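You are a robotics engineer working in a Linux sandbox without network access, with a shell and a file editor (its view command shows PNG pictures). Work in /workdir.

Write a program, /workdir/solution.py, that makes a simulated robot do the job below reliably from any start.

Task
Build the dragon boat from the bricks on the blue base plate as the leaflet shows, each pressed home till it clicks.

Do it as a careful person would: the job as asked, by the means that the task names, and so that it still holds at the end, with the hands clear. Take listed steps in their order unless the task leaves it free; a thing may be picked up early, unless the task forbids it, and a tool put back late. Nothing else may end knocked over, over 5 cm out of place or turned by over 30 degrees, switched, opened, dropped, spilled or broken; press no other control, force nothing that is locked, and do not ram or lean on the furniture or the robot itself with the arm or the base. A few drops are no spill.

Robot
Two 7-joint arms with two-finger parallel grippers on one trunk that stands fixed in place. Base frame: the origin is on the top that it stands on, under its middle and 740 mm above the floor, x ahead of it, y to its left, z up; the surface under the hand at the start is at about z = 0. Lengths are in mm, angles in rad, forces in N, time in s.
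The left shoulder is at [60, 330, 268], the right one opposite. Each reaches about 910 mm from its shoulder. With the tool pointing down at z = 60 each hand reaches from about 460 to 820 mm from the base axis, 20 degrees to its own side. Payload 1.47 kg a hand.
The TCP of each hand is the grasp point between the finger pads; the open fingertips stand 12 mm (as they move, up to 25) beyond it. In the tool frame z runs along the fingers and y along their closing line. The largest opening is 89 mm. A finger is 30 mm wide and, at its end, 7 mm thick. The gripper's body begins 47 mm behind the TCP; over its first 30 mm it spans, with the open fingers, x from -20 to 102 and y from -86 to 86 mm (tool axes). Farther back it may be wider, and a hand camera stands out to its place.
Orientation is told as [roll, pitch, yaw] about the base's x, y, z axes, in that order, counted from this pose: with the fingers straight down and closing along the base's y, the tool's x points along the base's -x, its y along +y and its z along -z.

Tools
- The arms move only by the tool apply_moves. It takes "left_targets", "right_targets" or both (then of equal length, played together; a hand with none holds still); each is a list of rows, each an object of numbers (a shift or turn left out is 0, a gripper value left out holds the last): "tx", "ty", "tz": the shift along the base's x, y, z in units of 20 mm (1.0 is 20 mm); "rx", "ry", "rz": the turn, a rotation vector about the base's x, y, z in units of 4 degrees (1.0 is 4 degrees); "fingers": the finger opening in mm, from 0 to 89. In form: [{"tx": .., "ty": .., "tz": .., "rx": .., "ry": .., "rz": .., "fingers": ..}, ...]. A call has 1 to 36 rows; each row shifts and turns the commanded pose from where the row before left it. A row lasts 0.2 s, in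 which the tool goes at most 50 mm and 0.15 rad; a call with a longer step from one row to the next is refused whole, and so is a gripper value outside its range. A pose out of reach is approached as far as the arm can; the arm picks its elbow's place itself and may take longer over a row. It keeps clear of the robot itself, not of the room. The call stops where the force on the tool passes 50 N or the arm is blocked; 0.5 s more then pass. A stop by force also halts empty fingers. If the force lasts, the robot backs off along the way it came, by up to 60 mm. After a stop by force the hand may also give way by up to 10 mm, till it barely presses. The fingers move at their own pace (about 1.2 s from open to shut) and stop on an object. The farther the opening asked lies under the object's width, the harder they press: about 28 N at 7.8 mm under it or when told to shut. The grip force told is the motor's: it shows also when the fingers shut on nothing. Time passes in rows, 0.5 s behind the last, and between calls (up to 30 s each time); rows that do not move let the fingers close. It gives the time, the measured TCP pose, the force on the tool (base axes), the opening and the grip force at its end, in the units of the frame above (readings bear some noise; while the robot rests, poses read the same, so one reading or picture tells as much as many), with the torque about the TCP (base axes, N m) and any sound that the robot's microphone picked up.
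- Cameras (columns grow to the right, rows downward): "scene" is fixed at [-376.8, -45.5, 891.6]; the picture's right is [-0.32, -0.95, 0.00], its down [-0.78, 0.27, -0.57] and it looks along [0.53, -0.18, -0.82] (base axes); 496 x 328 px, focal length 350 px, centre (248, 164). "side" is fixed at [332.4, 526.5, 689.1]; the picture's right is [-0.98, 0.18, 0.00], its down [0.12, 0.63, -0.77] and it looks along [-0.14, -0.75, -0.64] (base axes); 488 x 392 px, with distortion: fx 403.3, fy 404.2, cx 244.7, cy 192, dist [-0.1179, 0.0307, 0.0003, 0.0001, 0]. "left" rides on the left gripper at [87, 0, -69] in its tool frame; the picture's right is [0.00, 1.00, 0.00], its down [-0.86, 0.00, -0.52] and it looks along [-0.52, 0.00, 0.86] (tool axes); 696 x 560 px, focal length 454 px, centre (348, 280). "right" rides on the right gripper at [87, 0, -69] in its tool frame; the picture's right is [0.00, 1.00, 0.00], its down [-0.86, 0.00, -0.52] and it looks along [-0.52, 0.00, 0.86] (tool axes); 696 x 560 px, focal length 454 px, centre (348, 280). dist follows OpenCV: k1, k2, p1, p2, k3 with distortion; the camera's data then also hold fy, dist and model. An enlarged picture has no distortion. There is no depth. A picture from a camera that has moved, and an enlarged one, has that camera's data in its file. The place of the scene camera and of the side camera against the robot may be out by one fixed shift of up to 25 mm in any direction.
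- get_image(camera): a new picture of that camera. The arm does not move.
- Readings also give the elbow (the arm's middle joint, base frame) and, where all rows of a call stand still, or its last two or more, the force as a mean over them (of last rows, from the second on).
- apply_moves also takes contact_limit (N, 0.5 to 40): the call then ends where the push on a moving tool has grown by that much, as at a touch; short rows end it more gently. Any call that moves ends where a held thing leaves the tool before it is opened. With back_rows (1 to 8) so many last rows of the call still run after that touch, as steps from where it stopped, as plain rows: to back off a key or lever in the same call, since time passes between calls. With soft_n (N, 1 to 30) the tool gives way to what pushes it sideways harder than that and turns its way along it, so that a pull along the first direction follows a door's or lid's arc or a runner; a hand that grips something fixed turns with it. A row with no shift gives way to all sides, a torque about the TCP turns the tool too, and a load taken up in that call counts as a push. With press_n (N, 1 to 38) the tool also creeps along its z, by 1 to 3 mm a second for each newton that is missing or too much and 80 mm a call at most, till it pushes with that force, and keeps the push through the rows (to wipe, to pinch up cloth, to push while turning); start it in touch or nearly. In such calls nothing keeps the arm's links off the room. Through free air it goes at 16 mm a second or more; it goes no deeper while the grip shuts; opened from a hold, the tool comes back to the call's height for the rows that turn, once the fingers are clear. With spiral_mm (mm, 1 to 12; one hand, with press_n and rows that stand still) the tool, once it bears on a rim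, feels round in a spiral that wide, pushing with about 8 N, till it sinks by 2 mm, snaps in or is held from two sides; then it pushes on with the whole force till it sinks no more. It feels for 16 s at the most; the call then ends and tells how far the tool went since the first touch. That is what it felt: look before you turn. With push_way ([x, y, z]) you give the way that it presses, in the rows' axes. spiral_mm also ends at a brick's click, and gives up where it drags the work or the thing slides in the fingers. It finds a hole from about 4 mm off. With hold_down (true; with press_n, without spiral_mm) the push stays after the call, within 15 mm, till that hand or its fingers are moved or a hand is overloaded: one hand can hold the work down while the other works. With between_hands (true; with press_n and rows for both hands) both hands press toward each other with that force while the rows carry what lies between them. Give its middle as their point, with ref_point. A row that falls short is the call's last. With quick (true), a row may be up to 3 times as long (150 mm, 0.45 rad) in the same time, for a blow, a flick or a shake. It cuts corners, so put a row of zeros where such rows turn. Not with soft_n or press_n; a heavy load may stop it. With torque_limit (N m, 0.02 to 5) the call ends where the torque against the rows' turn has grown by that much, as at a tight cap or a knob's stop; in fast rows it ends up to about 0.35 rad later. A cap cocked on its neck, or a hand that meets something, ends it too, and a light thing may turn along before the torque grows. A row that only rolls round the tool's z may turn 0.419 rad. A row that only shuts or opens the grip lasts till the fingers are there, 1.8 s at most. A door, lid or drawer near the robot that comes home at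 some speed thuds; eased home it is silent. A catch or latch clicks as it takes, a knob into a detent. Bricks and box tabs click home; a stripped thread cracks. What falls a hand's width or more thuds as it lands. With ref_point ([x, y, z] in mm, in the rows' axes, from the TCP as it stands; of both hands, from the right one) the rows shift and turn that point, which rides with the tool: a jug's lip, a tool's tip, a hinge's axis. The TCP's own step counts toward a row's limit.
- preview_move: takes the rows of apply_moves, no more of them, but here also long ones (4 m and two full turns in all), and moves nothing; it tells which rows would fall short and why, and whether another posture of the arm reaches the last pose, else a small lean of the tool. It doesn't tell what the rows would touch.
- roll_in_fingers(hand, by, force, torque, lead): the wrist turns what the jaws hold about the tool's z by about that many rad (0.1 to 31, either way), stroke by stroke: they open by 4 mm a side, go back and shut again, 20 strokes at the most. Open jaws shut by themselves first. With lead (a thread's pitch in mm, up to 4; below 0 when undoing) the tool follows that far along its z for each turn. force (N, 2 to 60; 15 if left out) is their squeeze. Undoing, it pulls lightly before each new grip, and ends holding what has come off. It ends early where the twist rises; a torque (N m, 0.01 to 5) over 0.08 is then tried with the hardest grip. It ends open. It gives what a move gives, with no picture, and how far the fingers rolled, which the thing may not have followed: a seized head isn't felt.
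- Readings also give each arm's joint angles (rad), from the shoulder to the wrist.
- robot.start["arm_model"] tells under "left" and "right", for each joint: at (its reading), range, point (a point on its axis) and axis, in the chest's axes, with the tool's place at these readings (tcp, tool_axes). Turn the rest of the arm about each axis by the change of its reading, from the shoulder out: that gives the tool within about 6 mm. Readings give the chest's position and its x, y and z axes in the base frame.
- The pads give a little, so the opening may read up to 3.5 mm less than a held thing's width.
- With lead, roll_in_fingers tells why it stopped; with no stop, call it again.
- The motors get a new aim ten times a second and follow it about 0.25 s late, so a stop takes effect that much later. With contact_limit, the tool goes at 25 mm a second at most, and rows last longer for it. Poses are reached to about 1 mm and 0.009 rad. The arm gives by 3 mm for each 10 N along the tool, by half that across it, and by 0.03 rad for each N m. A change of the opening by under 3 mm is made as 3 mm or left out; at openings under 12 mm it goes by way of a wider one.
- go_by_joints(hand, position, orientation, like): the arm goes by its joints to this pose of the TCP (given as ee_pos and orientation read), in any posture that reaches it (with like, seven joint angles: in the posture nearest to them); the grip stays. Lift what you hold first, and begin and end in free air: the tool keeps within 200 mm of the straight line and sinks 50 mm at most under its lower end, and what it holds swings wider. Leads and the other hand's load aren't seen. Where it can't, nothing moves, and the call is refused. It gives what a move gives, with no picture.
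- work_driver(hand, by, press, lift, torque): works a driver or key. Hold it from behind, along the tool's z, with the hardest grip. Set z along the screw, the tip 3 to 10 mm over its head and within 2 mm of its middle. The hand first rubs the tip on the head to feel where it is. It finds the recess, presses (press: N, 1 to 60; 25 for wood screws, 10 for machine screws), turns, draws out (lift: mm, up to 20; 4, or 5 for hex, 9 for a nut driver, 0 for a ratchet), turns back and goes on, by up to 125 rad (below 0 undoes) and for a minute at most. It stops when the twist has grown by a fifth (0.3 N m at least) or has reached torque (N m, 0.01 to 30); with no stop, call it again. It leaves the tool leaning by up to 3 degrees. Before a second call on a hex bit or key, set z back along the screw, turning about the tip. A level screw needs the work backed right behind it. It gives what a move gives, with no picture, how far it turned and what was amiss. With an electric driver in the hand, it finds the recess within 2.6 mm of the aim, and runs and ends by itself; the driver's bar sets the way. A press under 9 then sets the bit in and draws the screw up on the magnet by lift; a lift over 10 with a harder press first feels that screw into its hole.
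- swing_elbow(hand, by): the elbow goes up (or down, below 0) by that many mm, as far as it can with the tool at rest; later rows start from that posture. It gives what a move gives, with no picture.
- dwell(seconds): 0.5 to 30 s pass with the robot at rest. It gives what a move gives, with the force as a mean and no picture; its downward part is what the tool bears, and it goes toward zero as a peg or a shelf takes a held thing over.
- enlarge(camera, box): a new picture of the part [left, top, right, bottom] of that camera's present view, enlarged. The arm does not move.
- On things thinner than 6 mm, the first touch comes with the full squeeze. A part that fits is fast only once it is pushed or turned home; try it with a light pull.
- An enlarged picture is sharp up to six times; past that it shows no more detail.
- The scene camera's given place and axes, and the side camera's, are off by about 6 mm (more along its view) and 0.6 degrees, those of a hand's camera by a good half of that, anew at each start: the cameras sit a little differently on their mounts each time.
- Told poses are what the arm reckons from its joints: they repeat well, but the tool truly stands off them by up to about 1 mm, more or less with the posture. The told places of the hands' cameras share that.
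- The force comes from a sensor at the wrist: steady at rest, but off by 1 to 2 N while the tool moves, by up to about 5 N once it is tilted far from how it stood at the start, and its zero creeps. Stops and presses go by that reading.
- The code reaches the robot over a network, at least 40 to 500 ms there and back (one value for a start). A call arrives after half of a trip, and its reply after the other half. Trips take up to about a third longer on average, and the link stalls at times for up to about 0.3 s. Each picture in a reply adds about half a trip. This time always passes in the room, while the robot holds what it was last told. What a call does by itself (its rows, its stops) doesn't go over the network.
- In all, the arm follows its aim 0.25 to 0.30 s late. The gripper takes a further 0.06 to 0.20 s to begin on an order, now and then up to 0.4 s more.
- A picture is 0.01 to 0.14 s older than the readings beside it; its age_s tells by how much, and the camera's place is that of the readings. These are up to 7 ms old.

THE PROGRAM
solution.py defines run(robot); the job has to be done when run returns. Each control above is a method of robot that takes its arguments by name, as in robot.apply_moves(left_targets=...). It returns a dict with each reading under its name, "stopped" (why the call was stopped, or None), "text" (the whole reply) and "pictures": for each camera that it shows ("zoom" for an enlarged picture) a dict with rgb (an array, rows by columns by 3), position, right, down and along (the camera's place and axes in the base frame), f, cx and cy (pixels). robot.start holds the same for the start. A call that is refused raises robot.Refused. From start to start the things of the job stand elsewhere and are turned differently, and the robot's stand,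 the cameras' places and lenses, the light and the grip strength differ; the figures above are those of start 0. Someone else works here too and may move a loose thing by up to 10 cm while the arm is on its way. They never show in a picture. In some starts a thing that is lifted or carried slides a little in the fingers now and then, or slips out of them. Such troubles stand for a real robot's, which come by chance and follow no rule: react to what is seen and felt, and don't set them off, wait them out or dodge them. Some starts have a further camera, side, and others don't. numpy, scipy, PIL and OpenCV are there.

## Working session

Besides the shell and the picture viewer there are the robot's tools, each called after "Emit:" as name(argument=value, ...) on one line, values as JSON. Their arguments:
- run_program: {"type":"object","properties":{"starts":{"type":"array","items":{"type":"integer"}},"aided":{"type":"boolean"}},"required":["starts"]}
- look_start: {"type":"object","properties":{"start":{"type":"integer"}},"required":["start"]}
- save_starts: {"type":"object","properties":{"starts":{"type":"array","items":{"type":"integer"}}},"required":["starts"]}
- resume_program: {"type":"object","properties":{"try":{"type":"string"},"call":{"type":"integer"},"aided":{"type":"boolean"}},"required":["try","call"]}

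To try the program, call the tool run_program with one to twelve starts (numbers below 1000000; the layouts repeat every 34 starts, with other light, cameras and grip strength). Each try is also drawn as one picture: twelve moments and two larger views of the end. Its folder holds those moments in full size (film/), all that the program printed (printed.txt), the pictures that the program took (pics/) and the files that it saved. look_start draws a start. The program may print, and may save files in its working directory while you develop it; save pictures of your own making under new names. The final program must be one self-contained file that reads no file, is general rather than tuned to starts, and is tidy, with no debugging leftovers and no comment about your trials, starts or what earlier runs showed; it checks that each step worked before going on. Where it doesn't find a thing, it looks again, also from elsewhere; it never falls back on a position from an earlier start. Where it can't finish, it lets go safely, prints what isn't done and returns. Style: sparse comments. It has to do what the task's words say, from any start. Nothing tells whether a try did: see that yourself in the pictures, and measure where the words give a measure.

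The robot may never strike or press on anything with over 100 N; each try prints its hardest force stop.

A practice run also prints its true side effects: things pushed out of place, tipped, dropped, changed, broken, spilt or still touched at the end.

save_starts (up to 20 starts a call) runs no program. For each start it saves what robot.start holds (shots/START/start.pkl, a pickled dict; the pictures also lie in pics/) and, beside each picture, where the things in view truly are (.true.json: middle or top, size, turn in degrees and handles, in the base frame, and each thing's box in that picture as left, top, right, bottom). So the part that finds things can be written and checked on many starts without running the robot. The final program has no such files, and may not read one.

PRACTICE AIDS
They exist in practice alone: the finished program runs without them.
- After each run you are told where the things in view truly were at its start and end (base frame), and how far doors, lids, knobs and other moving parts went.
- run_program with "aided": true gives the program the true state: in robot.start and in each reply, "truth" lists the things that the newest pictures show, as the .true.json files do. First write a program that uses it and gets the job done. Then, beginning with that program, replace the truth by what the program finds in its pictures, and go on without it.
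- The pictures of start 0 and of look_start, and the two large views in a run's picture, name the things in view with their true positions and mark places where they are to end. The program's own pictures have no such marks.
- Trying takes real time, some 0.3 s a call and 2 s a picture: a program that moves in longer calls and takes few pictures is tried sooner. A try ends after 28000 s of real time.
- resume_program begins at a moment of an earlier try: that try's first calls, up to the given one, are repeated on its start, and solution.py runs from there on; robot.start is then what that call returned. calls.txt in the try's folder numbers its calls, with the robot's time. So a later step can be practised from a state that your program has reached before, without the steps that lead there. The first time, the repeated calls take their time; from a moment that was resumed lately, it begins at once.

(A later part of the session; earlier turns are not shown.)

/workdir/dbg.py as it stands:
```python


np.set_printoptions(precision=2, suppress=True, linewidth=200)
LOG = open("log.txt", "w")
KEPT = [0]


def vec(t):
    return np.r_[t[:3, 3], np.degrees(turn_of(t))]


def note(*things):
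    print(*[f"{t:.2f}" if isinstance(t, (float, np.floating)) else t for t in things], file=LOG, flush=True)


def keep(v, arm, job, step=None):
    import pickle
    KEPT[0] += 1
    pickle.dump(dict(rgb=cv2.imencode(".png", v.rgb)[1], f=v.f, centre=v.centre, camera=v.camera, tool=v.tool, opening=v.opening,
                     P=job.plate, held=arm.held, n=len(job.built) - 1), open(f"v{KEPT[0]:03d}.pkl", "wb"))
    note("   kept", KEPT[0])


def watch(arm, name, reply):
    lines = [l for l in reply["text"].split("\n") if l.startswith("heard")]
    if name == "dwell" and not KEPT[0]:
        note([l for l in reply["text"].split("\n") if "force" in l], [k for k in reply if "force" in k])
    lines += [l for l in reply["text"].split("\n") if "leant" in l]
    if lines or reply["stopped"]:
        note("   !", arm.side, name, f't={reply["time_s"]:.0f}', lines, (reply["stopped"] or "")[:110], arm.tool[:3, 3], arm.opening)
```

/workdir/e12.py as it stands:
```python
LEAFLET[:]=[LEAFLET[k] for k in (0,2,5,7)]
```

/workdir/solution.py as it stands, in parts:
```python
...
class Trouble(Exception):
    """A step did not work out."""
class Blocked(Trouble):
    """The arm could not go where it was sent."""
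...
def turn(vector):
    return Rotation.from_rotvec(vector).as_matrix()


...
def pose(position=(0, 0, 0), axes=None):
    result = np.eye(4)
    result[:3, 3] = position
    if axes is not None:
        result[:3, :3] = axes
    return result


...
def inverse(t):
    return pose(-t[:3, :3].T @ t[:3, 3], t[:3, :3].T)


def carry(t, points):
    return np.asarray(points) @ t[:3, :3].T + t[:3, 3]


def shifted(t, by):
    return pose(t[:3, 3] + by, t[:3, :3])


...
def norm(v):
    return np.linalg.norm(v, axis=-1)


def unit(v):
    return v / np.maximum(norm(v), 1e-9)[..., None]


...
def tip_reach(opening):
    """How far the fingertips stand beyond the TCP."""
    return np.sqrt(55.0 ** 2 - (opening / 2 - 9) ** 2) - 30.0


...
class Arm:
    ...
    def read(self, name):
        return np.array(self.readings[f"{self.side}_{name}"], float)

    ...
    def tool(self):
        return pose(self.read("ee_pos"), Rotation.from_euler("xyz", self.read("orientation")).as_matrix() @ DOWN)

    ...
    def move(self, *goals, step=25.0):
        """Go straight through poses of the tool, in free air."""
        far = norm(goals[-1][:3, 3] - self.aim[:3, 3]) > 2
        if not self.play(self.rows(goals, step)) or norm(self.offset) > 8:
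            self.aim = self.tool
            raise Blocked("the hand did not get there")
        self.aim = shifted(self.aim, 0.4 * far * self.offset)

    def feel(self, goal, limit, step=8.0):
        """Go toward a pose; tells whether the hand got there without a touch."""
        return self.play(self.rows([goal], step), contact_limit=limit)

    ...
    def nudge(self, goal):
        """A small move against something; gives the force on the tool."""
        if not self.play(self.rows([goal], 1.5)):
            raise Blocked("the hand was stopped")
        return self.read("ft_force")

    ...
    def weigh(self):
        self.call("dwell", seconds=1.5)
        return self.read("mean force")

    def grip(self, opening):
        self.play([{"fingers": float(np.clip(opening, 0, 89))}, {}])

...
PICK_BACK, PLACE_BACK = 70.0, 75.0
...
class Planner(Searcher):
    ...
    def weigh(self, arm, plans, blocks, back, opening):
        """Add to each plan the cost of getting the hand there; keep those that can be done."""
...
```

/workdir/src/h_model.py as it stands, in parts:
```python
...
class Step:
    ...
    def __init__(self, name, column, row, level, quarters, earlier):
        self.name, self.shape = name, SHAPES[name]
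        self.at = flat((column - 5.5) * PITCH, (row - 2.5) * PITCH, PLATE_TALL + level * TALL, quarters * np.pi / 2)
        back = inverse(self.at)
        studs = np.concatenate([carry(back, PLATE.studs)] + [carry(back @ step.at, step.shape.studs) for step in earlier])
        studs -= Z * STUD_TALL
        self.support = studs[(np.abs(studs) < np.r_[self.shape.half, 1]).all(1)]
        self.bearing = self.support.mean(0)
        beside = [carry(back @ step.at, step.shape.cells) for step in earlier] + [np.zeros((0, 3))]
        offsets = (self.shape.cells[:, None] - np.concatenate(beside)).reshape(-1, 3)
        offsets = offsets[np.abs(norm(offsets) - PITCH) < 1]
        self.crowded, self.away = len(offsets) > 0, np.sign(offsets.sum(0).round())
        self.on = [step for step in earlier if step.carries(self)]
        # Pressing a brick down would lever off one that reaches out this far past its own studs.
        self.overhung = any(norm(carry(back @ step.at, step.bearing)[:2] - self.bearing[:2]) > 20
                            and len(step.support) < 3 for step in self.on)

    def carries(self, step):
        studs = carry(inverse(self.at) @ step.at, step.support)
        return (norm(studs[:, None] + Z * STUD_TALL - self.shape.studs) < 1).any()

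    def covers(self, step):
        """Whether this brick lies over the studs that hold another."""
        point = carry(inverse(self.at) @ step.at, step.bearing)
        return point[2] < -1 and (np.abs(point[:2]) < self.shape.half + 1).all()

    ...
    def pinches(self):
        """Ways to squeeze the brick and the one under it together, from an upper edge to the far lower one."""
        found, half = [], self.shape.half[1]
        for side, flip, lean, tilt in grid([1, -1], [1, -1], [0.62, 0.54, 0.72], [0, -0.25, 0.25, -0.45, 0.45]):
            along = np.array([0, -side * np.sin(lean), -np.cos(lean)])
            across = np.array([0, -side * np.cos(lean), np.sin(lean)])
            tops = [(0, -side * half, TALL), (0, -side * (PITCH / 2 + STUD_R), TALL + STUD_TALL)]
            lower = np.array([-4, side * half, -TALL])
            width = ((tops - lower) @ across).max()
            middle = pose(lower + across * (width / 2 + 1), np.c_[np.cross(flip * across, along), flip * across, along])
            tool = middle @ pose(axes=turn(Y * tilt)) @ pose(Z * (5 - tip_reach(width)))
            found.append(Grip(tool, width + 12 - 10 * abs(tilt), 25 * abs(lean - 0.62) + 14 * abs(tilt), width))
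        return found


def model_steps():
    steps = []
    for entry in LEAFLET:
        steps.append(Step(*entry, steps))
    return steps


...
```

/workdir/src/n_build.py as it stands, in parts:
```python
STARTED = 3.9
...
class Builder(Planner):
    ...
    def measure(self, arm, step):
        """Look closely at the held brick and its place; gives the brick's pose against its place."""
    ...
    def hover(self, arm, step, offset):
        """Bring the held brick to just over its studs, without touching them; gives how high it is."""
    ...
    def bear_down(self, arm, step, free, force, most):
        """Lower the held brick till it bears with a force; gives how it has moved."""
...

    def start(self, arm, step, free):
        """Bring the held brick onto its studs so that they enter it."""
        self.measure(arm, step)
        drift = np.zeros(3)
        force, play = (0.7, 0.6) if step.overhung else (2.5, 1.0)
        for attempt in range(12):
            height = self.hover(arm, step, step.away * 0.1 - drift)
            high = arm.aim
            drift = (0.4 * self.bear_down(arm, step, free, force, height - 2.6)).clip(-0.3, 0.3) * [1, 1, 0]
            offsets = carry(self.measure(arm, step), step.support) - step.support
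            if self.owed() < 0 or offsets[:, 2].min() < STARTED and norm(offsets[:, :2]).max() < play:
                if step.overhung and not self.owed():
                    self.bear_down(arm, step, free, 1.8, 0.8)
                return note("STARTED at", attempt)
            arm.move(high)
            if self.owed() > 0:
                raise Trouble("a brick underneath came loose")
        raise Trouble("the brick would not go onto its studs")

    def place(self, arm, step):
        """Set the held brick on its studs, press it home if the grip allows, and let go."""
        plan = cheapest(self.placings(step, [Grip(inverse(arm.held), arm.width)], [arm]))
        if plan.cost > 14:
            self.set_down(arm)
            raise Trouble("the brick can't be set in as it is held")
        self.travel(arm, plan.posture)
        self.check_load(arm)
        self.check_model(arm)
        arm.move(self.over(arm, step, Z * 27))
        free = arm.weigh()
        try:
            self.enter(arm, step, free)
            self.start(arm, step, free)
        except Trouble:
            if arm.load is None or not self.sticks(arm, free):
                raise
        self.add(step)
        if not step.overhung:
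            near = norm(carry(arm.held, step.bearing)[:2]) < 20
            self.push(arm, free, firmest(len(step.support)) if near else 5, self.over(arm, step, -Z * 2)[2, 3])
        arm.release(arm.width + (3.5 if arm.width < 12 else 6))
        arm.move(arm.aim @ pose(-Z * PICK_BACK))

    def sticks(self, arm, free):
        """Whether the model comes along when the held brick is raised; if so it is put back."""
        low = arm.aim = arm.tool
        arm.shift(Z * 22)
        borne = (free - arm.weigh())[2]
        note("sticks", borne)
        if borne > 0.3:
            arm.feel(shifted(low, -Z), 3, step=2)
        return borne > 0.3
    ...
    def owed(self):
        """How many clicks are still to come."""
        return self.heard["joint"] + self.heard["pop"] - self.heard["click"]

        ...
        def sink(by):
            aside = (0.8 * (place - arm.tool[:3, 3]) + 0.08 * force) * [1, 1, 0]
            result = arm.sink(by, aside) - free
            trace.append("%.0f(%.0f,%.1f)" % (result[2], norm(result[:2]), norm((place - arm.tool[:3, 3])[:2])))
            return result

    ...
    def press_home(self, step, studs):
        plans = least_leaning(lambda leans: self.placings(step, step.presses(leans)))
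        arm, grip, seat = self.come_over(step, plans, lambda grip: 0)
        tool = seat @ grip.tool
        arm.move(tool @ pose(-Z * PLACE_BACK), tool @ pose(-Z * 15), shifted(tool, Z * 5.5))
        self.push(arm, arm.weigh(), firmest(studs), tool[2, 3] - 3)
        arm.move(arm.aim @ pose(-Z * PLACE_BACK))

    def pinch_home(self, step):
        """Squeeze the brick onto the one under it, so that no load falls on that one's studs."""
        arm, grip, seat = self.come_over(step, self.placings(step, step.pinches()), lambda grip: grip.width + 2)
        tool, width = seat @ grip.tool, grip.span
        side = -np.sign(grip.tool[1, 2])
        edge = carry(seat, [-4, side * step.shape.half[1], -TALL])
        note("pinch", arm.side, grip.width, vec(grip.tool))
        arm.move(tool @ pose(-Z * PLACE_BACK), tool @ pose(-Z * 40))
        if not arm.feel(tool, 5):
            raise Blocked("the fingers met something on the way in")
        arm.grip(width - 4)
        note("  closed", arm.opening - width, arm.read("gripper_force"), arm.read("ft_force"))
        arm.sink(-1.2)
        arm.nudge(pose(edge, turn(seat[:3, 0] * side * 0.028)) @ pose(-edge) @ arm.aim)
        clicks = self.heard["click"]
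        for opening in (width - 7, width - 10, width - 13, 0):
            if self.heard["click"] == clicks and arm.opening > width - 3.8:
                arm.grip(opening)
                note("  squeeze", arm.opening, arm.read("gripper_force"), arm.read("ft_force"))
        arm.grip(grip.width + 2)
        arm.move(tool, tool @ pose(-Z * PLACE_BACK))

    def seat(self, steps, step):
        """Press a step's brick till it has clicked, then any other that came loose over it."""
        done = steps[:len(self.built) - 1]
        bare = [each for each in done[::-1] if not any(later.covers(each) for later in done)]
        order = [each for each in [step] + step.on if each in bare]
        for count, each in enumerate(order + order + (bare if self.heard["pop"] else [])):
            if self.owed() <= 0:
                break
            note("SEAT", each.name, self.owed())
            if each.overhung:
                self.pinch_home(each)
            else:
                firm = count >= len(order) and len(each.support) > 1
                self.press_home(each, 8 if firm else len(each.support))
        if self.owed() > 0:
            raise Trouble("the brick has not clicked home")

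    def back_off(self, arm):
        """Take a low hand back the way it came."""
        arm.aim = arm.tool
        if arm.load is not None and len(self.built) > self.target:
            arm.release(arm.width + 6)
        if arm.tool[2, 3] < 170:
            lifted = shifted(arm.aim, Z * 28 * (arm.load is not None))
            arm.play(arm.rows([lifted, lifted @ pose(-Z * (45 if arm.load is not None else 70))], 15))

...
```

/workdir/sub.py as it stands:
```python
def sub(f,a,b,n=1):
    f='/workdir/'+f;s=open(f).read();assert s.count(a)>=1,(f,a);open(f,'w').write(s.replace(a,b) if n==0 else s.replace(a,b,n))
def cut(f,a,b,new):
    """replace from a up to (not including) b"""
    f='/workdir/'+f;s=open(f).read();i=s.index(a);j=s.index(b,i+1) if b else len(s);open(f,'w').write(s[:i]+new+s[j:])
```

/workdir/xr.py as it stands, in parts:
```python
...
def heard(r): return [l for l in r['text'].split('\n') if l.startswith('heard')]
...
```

View /workdir/o.png

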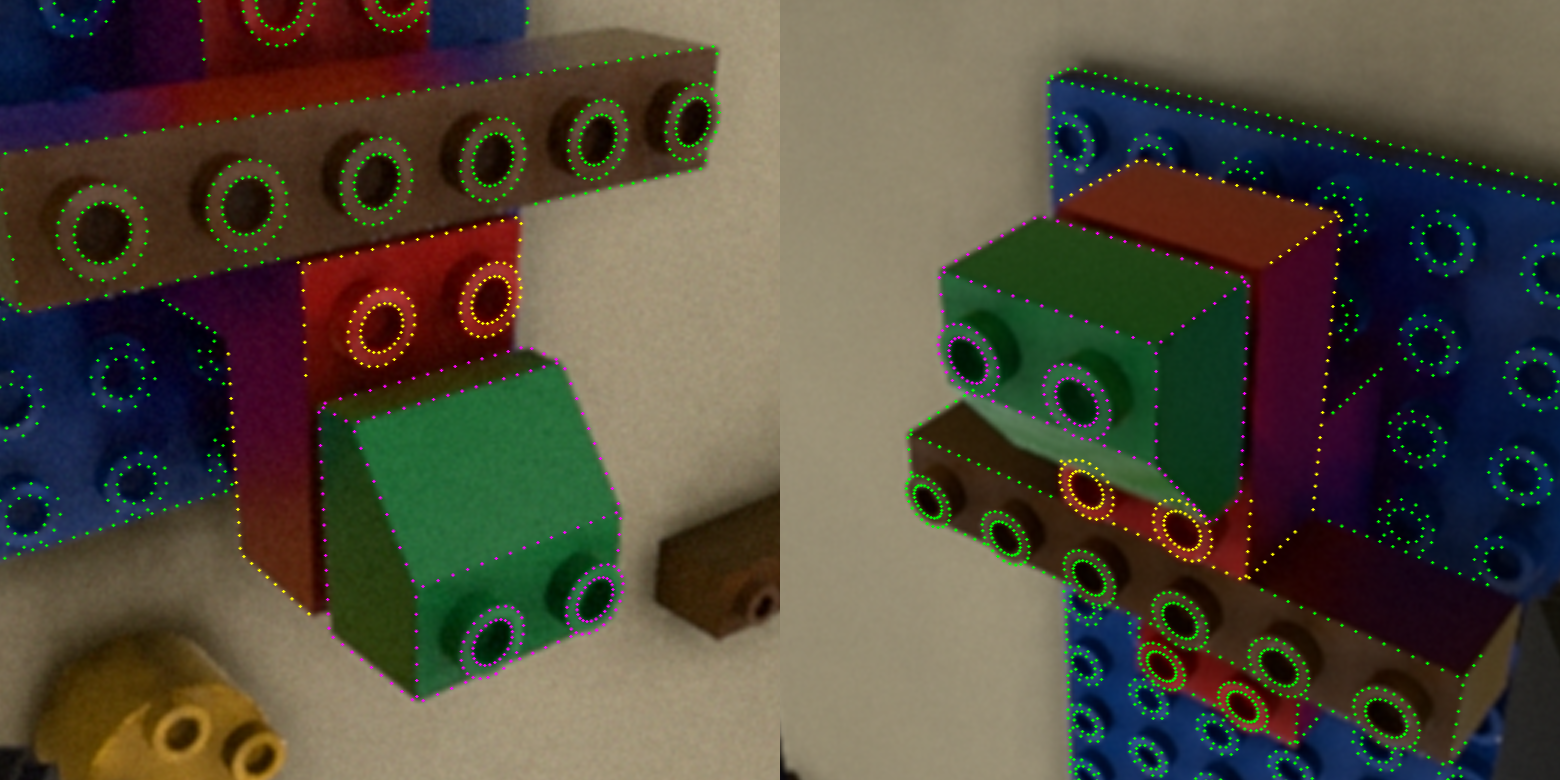

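```bash
cd /workdir && python - <<'E'
from sub import *
cut('src/n_build.py','    def start(self, arm, step, free):','    def place(','''    def start(self, arm, step, free):
        """Bring the held brick onto its studs so that they enter it."""
        self.measure(arm, step)
        drift = np.zeros(3)
        for attempt in range(12):
            search = X * (0, -0.5, 0.5)[attempt // 2 % 3]
            height = self.hover(arm, step, step.away * 0.1 + step.overhang * 0.3 + search - drift)
            high = arm.aim
            moved = self.bear_down(arm, step, free, 0.7 if step.overhung else 2.5, height - 2.6)
            drift = (0.4 * moved).clip(-0.3, 0.3) * [1, 1, 0]
            if step.overhung:
                # Once the studs are in, the model follows a move to the side.
                arm.nudge(shifted(arm.aim, 1.7 * (self.plate @ step.at)[:3, 1]))
                started = abs(self.measure(arm, step)[1, 3]) < 0.5
            else:
                offsets = carry(self.measure(arm, step), step.support) - step.support
                started = offsets[:, 2].min() < STARTED and norm(offsets[:, :2]).max() < 1.0
            if started or self.owed() < 0:
                return note("STARTED at", attempt)
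            arm.move(high)
            if self.owed() > 0:
                raise Trouble("a brick underneath came loose")
        raise Trouble("the brick would not go onto its studs")

''')
cut('src/h_model.py','        # Pressing a brick down would lever','    def carries','''        # Pressing a brick down would lever off one under it that reaches far out past its own studs.
        levers = [(self.bearing - carry(back @ step.at, step.bearing)) * [1, 1, 0] for step in self.on if len(step.support) < 3]
        self.overhang = sum((unit(lever) for lever in levers if norm(lever) > 20), 0 * Z)
        self.overhung = self.overhang.any()

''')
sub('src/h_model.py','pose(Z * (5 - tip_reach(width)))','pose(Z * (8.5 - tip_reach(width)))')
cut('src/n_build.py','        if not arm.feel(tool, 5):','    def seat(','''        free = arm.weigh()
        if not arm.feel(tool, 4):
            note("  pinch touch", vec(inverse(tool) @ arm.tool))
            if norm(arm.tool[:3, 3] - tool[:3, 3]) > 3:
                raise Blocked("the fingers met something on the way in")
            arm.nudge(arm.aim @ pose(-Z))
        clicks = self.heard["click"]
        for opening in (width - 1, width - 4, width - 7, width - 10, width - 13, 0):
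            arm.grip(opening)
            note("  squeeze", arm.opening - width, arm.read("gripper_force"), arm.read("ft_force") - free, self.owed())
            if self.heard["click"] > clicks or arm.opening < width - 3.2:
                break
            if opening == width - 4:
                arm.sink(-1.2)
                arm.nudge(pose(edge, turn(seat[:3, 0] * side * 0.028)) @ pose(-edge) @ arm.aim)
            for _ in range(3):
                if (arm.read("ft_force") - free)[2] > 1:
                    note("  relieve", arm.sink(-1.1) - free)
        arm.grip(grip.width + 2)
        arm.move(arm.aim @ pose(-Z * 20), tool @ pose(-Z * PLACE_BACK))

''')
cut('src/n_build.py','    def seat(self, steps, step):','    def back_off','''    def seat(self, steps, step):
        """Press a step's brick till it has clicked, and any other that has come loose."""
        done = steps[:len(self.built) - 1]
        bare = [each for each in done[::-1] if not any(later.covers(each) for later in done)]
        under, pressed = [each for each in step.on if each in bare], Counter()
        for _ in range(12):
            if self.owed() <= 0:
                return
            suspects = under * (self.heard["pop"] > 0) + [step] * (step in done and step not in self.clicked)
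            each = min(suspects + bare * (self.heard["pop"] > 0), key=lambda each: pressed[each] + 2 * (each not in suspects), default=None)
            if each is None:
                break
            note("SEAT", each.name, self.owed())
            clicks = self.heard["click"]
            if each.overhung:
                self.pinch_home(each)
            else:
                self.press_home(each, 8 if pressed[each] and len(each.support) > 1 else len(each.support))
            pressed[each] += 1
        raise Trouble("the brick has not clicked home")

''')
sub('src/n_build.py','[step] * (step in done and step not in self.clicked)','[step] * (step in done)')
sub('src/n_build.py','''            clicks = self.heard["click"]
            if each.overhung:''','''            if each.overhung:''')
E
python - <<'E'
from t16 import *
for s in model_steps(): print(s.name,s.overhang,s.overhung,[o.name for o in s.on])
E
cat src/*.py dbg.py e10.py e12.py > solution.py
```

```text
red two-by-four [0. 0. 0.] False []
red two-by-four [0. 0. 0.] False []
red two-by-three [0. 0. 0.] False ['red two-by-four']
red two-by-three [0. 0. 0.] False ['red two-by-four']
yellow round [0. 0. 0.] False ['red two-by-four', 'red two-by-four']
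brown one-by-six [0. 0. 0.] False ['red two-by-four']
brown one-by-six [0. 0. 0.] False ['red two-by-four']
green slope [-1.  0.  0.] True ['red two-by-three']
green two-by-two [0. 0. 0.] False ['red two-by-three']
green two-by-three [0. 0. 0.] False ['green two-by-two']
orange slope [0. 0. 0.] False ['green two-by-three']
white round [0. 0. 0.] False ['green two-by-three']
white round [0. 0. 0.] False ['green two-by-three']
```

```bash
cd /workdir && ls && wc -l src/*.py dbg.py e10.py e12.py
```

```text
a.txt
b.txt
dbg.py
dev.py
devv.py
e1.py
e10.py
e11.py
e12.py
e2.py
e3.py
e4.py
e5.py
e6.py
e7.py
e8.py
e9.py
exlib.py
lg.sh
o.png
o1.txt
o2.txt
ov.py
pics
runs
sheet.py
shots
solution.py
src
src_old1
start0
sub.py
t1.py
t10.py
t11.py
t12.py
t13.py
t14.py
t15.py
t16.py
t17.py
t18.py
t19.py
t2.py
t20.py
t21.py
t22.py
t23.py
t24.py
t25.py
t3.py
t4.py
t5.py
t6.py
t7.py
t8.py
t9.py
x5.py
xr.py
xw.py
   91 src/a_base.py
   84 src/b_shapes.py
  186 src/c_view.py
   64 src/d_chain.py
   98 src/e_room.py
   45 src/f_mount.py
  260 src/g_arm.py
  135 src/h_model.py
   96 src/k_scene.py
   49 src/l_search.py
  110 src/m_plan.py
  338 src/n_build.py
   30 dbg.py
   65 e10.py
    1 e12.py
 1652 total
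```

```bash
cd /workdir && cat src/a_base.py src/b_shapes.py src/c_view.py
```

```text
"""Build the brick dragon boat on the blue base plate."""
from collections import Counter

import cv2
import numpy as np
from scipy.spatial import ConvexHull
from scipy.spatial.transform import Rotation

PITCH, TALL, PLATE_TALL = 16.0, 19.2, 6.4
STUD_TALL, STUD_R, BORE_R, PLAY, BEVEL, LIP = 4.2, 4.65, 2.95, 0.1, 0.15, 7.05
DOWN = np.diag([-1.0, 1.0, -1.0])
X, Y, Z = np.eye(3)


class Trouble(Exception):
    """A step did not work out."""


class Blocked(Trouble):
    """The arm could not go where it was sent."""


class Refusal(Blocked):
    """The robot would not begin a move."""


def turn(vector):
    return Rotation.from_rotvec(vector).as_matrix()


def turn_of(matrix):
    return Rotation.from_matrix(matrix[:3, :3]).as_rotvec()


def pose(position=(0, 0, 0), axes=None):
    result = np.eye(4)
    result[:3, 3] = position
    if axes is not None:
        result[:3, :3] = axes
    return result


def flat(x, y, z=0.0, yaw=0.0):
    return pose((x, y, z), turn(Z * yaw))


def inverse(t):
    return pose(-t[:3, :3].T @ t[:3, 3], t[:3, :3].T)


def carry(t, points):
    return np.asarray(points) @ t[:3, :3].T + t[:3, 3]


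def shifted(t, by):
    return pose(t[:3, 3] + by, t[:3, :3])


def yaw_of(t):
    return np.arctan2(t[1, 0], t[0, 0])


def tilt_of(t):
    return np.arccos(np.clip(t[2, 2], -1, 1))


def norm(v):
    return np.linalg.norm(v, axis=-1)


def unit(v):
    return v / np.maximum(norm(v), 1e-9)[..., None]


def wrap(angle, period=2 * np.pi):
    return (angle + period / 2) % period - period / 2


def grid(*axes):
    return np.stack(np.meshgrid(*axes, indexing="ij"), -1).reshape(-1, len(axes))


def span(half, step):
    return np.arange(-round(half / step), round(half / step) + 1) * float(step)


def circle(count):
    angles = (np.arange(count) + 0.5) * 2 * np.pi / count
    return np.c_[np.cos(angles), np.sin(angles), 0 * angles]


class Shape:
    """A convex body with studs; the origin is the middle of its underside."""

    def __init__(self, colour, nx, ny, form="box", tall=TALL):
        self.colour, self.form, self.tall = colour, form, tall
        self.half = np.array([nx, ny]) * PITCH / 2 - PLAY
        self.symmetry = 1 if form == "slope" else 4 if nx == ny else 2
        a, b = self.half
        if form == "round":
            rim = circle(40) * a
            self.corners = np.r_[rim, rim + Z * tall]
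        else:
            side = [(-a, 0), (a, 0), (-a, tall)]
            side += [(0, tall), (a, LIP)] if form == "slope" else [(a, tall)]
            self.corners = np.array([(x, y, z) for x, z in side for y in (-b, b)], float)
        self.cells = grid(np.arange(nx) - (nx - 1) / 2, np.arange(ny) - (ny - 1) / 2, [0]) * PITCH
        self.studs = self.cells[:ny if form == "slope" else None] + Z * (tall + STUD_TALL)
        self.outline = np.r_[self.corners, (self.studs[:, None] + circle(8) * STUD_R).reshape(-1, 3)]
        self.middle = Z * tall / 2
        hull = ConvexHull(self.corners)
        self.planes = np.unique(hull.equations.round(5), axis=0)
        self._sample_edges(hull)

    def _sample_edges(self, hull):
        """Each sample: point, tangent, the normals of its two faces, and its bright side if known."""
        rows = []
        for i, (face, beside) in enumerate(zip(hull.simplices, hull.neighbors)):
            for k, j in enumerate(beside):
                n1, n2 = hull.equations[i, :3], hull.equations[j, :3]
                if j < i or n1 @ n2 > 0.9999:
                    continue
                start, end = self.corners[np.delete(face, k)] - (n1 + n2) * BEVEL * (1 - n1 @ n2)
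                count = max(1, int(norm(end - start) / 2))
                rows += [(start + (end - start) * (s + 0.5) / count, unit(end - start), n1, n2, 0 * Z)
                         for s in range(count)]
        for stud in self.studs:
            for out in circle(12 if len(self.studs) > 20 else 24):
                along = np.cross(Z, out)
                rows += [(stud + out * STUD_R, along, Z, Z, -out), (stud + out * BORE_R, along, Z, Z, out)]
        self.samples = np.array(rows)

    def hides(self, points, eye, margin):
        """Which points (own frame) lie behind the body or a stud, seen from eye."""
        hidden = ray_hits(self.planes, points, eye, margin)
        top = self.studs[0, 2]
        if eye[2] > top:
            for level in (top, top - STUD_TALL / 2):
                share = (level - points[:, 2]) / np.maximum(eye[2] - points[:, 2], 1e-6)
                at = (points + (eye - points) * share[:, None])[:, :2]
                first, last = self.studs[0, :2], self.studs[-1, :2]
                nearest = np.clip(first + np.round((at - first) / PITCH) * PITCH, first, last)
                hidden |= (points[:, 2] < level - 0.5) & (norm(at - nearest) < STUD_R + 0.6)
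        return hidden


def ray_hits(planes, points, eye, margin=0.0):
    """Which lines from points to eye pass through the convex solid, grown by margin."""
    start = points @ planes[:, :3].T + planes[:, 3] - margin
    rate = planes[:, :3] @ eye + planes[:, 3] - margin - start
    rate = np.where(np.abs(rate) < 1e-9, 1e-9, rate)
    cross = -start / rate
    enter = np.where(rate < 0, cross, 0).max(1).clip(0)
    leave = np.where(rate > 0, cross, 1).min(1).clip(None, 1)
    return enter < leave


def box_planes(low, high):
    return np.c_[np.r_[np.eye(3), -np.eye(3)], np.r_[-np.array(high, float), low]]


PLATE = Shape("blue", 12, 6, tall=PLATE_TALL)
SHAPES = {
    "red two-by-four": Shape("red", 4, 2),
    "red two-by-three": Shape("red", 3, 2),
    "yellow round": Shape("yellow", 2, 2, "round"),
    "brown one-by-six": Shape("brown", 6, 1),
    "green slope": Shape("green", 2, 2, "slope"),
    "green two-by-two": Shape("green", 2, 2),
    "green two-by-three": Shape("green", 3, 2),
    "orange slope": Shape("orange", 2, 2, "slope"),
    "white round": Shape("white", 1, 1, "round"),
}


def tip_reach(opening):
    """How far the fingertips stand beyond the TCP."""
    return np.sqrt(55.0 ** 2 - (opening / 2 - 9) ** 2) - 30.0


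def finger_solids(opening):
    """Boxes in the tool frame that cover what the fingers hide from the hand's camera."""
    inner, tip = opening / 2, tip_reach(opening)
    boxes = [((-16, inner, -60), (16, inner + 8, tip + 0.5)), ((-16, inner + 5, -60), (16, inner + 15, tip - 13)),
             ((-16, inner + 5, -60), (16, inner + 40, tip - 34))]
    mirrored = [((lo[0], -hi[1], lo[2]), (hi[0], -lo[1], hi[2])) for lo, hi in boxes]
    return [box_planes(lo, hi) for lo, hi in boxes + mirrored]


class View:
    """A picture with its camera's pose, the hand that took it, and the blocks that screen parts of it."""

    def __init__(self, picture, camera, tool, opening):
        self.rgb, self.camera, self.tool, self.opening = picture["rgb"], camera, tool, opening
        self.f, self.centre = picture["f"], np.array([picture["cx"], picture["cy"]]) - 0.5
        self.size = np.array(self.rgb.shape[1::-1])
        self.eye = camera[:3, 3]
        self.screens, self._tones = [], {}

    def tones(self, blur):
        if blur not in self._tones:
            self._tones[blur] = cv2.GaussianBlur(self.rgb.astype(np.float32), (0, 0), blur)
        return self._tones[blur]

    def local(self, points):
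        return (points - self.eye) @ self.camera[:3, :3]

    def project(self, points):
        local = self.local(np.asarray(points, float))
        return local[..., :2] / np.maximum(local[..., 2:], 1e-3) * self.f + self.centre

    def scale(self, point):
        """Pixels for each millimetre at a point."""
        return self.f / max(self.local(point)[2], 1.0)

    def on_level(self, pixels, z):
        flat_rays = (np.asarray(pixels, float) - self.centre) / self.f
        rays = flat_rays @ self.camera[:3, :2].T + self.camera[:3, 2]
        return self.eye + rays * (z - self.eye[2]) / np.minimum(rays[..., 2:], -1e-3)

    def shows(self, points, border=4, margin=0.0):
        """Which points are inside the picture, and behind neither a finger nor a screen."""
        pixels = self.project(points)
        seen = ((pixels > border) & (pixels < self.size - 1 - border)).all(1) & (self.local(points)[:, 2] > 20)
        solids = [(self.tool, planes, 0.3 + margin / 6) for planes in finger_solids(self.opening)]
        for frame, half, radius in self.screens:
            half = half + [radius, radius, 0]
            solids.append((frame, box_planes(-half, half), margin))
        for frame, planes, grown in solids:
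            back = inverse(frame)
            seen[seen] = ~ray_hits(planes, carry(back, points[seen]), carry(back, self.eye), grown)
        return seen


def sample(image, pixels):
    pixels = np.ascontiguousarray(pixels, np.float32)
    return cv2.remap(image, pixels, None, cv2.INTER_LINEAR, borderMode=cv2.BORDER_REPLICATE)


LUMA = np.array([0.35, 0.45, 0.2], np.float32)


def visible_edges(view, parts, frame, others=(), near=None):
    """Edge samples of parts [(shape, pose in frame)] that the view shows: point, tangent, bright side."""
    placed = [(shape, frame @ at) for shape, at in parts]
    found = []
    for index, (shape, at) in enumerate(placed):
        rows = shape.samples @ at[:3, :3].T
        points = rows[:, 0] + at[:3, 3]
        sight = unit(view.eye - points)
        facing = np.einsum("nkj,nj->nk", rows[:, 2:4], sight)
        ring = norm(rows[:, 4]) > 0
        smooth = ((rows[:, 2] * rows[:, 3]).sum(1) > 0.95) & ~ring
        keep = np.where(smooth, facing.prod(1) < 0, facing.max(1) > 0.2) & view.shows(points)
        if near is not None:
            keep &= norm(points - near[0]) < near[1]
        points, rows = points[keep], rows[keep]
        for k, (other, where) in enumerate(placed + list(others)):
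            back = inverse(where)
            seen = ~other.hides(carry(back, points), carry(back, view.eye), -0.45 if k == index else 0.5)
            points, rows = points[seen], rows[seen]
        found.append(np.stack([points, rows[:, 1], rows[:, 4] * (shape.colour != "white")], 1))
    return np.concatenate(found)


def edge_normals(view, edges):
    """Pixels of the samples, and picture normals that point to the bright side where it is known."""
    pixels = view.project(edges[:, 0])
    along = unit(view.project(edges[:, 0] + 0.05 * edges[:, 1]) - pixels)
    normals = along[:, ::-1] * [1, -1]
    bright = ((view.project(edges[:, 0] + 0.05 * edges[:, 2]) - pixels) * normals).sum(1)
    return pixels, normals * np.where(bright < 0, -1, 1)[:, None], norm(edges[:, 2]) > 0


def edge_strength(view, pixels, normals, ring, blur, one_level=False):
    """Step in tone across each sample; pixels and normals are (samples, trials, 2)."""
    tones, reach = view.tones(blur), max(0.8, blur)
    ahead, behind = sample(tones, pixels + normals * reach), sample(tones, pixels - normals * reach)
    level = (ahead + behind) @ LUMA / 2 + 25
    step = np.where(ring[:, None], (ahead - behind) @ LUMA, np.sqrt((ahead - behind) ** 2 @ LUMA))
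    return step / (level.mean(1, keepdims=True) if one_level else level)


def sweep(view, parts, frame, moves, others=(), near=None, blur_mm=0.5):
    """The best of frame @ move over all moves, with its edge score."""
    edges = visible_edges(view, parts, frame, others, near)
    if len(edges) < 12:
        return frame, -1.0
    edges = edges[::len(edges) // 500 + 1]
    _, normals, ring = edge_normals(view, edges)
    blur = round(float(np.clip(blur_mm * view.scale(edges[:, 0].mean(0)), 0.7, 5)), 1)
    local = carry(inverse(frame), edges[:, 0])
    scores = []
    for first in range(0, len(moves), 1000):
        trials = frame @ moves[first:first + 1000]
        pixels = view.project((trials[:, :3, :3] @ local.T + trials[:, :3, 3:]).transpose(2, 0, 1))
        strength = edge_strength(view, pixels, normals[:, None], ring, blur)
        scores.append(np.tanh(strength / 0.15).mean(0))
    scores = np.concatenate(scores)
    return frame @ moves[scores.argmax()], float(scores.max())


def moves_of(shifts=((0, 0, 0),), turns=((0, 0, 0),), about=(0, 0, 0)):
    """All pairs of a shift and a turn about a point, as poses."""
    shifts, axes = np.asarray(shifts, float), Rotation.from_rotvec(np.asarray(turns, float)).as_matrix()
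    result = np.tile(np.eye(4), (len(shifts), len(axes), 1, 1))
    result[:, :, :3, :3] = axes
    result[:, :, :3, 3] = shifts[:, None] + about - axes @ np.asarray(about, float)
    return result.reshape(-1, 4, 4)


def find_edges(view, edges, reach):
    """For each sample: picture normal, distance to the edge along it, and a weight."""
    pixels, normals, ring = edge_normals(view, edges)
    offsets = span(reach, 0.5)
    trials = pixels[:, None] + normals[:, None] * offsets[:, None]
    strength = edge_strength(view, trials, normals[:, None], ring, 0.7, one_level=True)
    peak = (strength[:, 1:-1] >= strength[:, :-2]) & (strength[:, 1:-1] > strength[:, 2:])
    best = (strength[:, 1:-1] * peak * np.exp(-0.8 * (offsets[1:-1] / reach) ** 2)).argmax(1)
    rows = np.arange(len(edges))
    before, top, after = (strength[rows, best + k] for k in range(3))
    between = (after - before) / np.maximum(4 * top - 2 * before - 2 * after, 1e-6)
    weight = np.clip((top - 0.015) / 0.08, 0, 1) * peak[rows, best]
    return normals, offsets[best + 1] + 0.5 * np.clip(between, -0.5, 0.5), weight


def pixel_rates(view, points, normals):
    """How fast each pixel moves along its normal as its point moves."""
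    local = view.local(points)
    rates = np.c_[normals, -(normals * local[:, :2]).sum(1) / local[:, 2]] * (view.f / local[:, 2:])
    return rates @ view.camera[:3, :3].T


def refine(view, parts, frame, slack, others=(), near=None, prior=None, reaches=(1.2, 0.8, 0.6, 0.5, 0.5)):
    """Fit frame to the picture's edges; slack is the trust in prior, along and about its own axes.

    Gives the frame, the share of edges that agree, and their number.
    """
    prior = frame if prior is None else prior
    stiffness = np.diag(1 / np.asarray(slack, float) ** 2)
    agree = np.zeros(0)
    for reach_mm in reaches:
        edges = visible_edges(view, parts, frame, others, near)
        if len(edges) < 12:
            return frame, 0.0, len(edges)
        reach = max(2.0, reach_mm * view.scale(edges[:, 0].mean(0)))
        normals, misses, weight = find_edges(view, edges, reach)
        rates = pixel_rates(view, edges[:, 0], normals)
        arms = edges[:, 0] - frame[:3, 3]
        jacobian = np.c_[rates @ prior[:3, :3], np.cross(arms, rates) @ prior[:3, :3]]
        drift = np.r_[frame[:3, 3] - prior[:3, 3], turn_of(frame @ inverse(prior))].reshape(2, 3) @ prior[:3, :3]
        step = np.zeros(6)
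        for width in (0.6, 0.4, 0.3, 0.25):
            robust = weight / (1 + ((misses - jacobian @ step) / (width * reach)) ** 2) ** 2
            weighted = jacobian.T * robust
            step = np.linalg.solve(weighted @ jacobian + stiffness, weighted @ misses - stiffness @ drift.ravel())
        frame = pose(frame[:3, 3] + prior[:3, :3] @ step[:3], turn(prior[:3, :3] @ step[3:]) @ frame[:3, :3])
        agree = (weight > 0.2) & (np.abs(misses - jacobian @ step) < max(0.8, 0.35 * reach))
    return frame, float(agree.mean()), len(agree)
```

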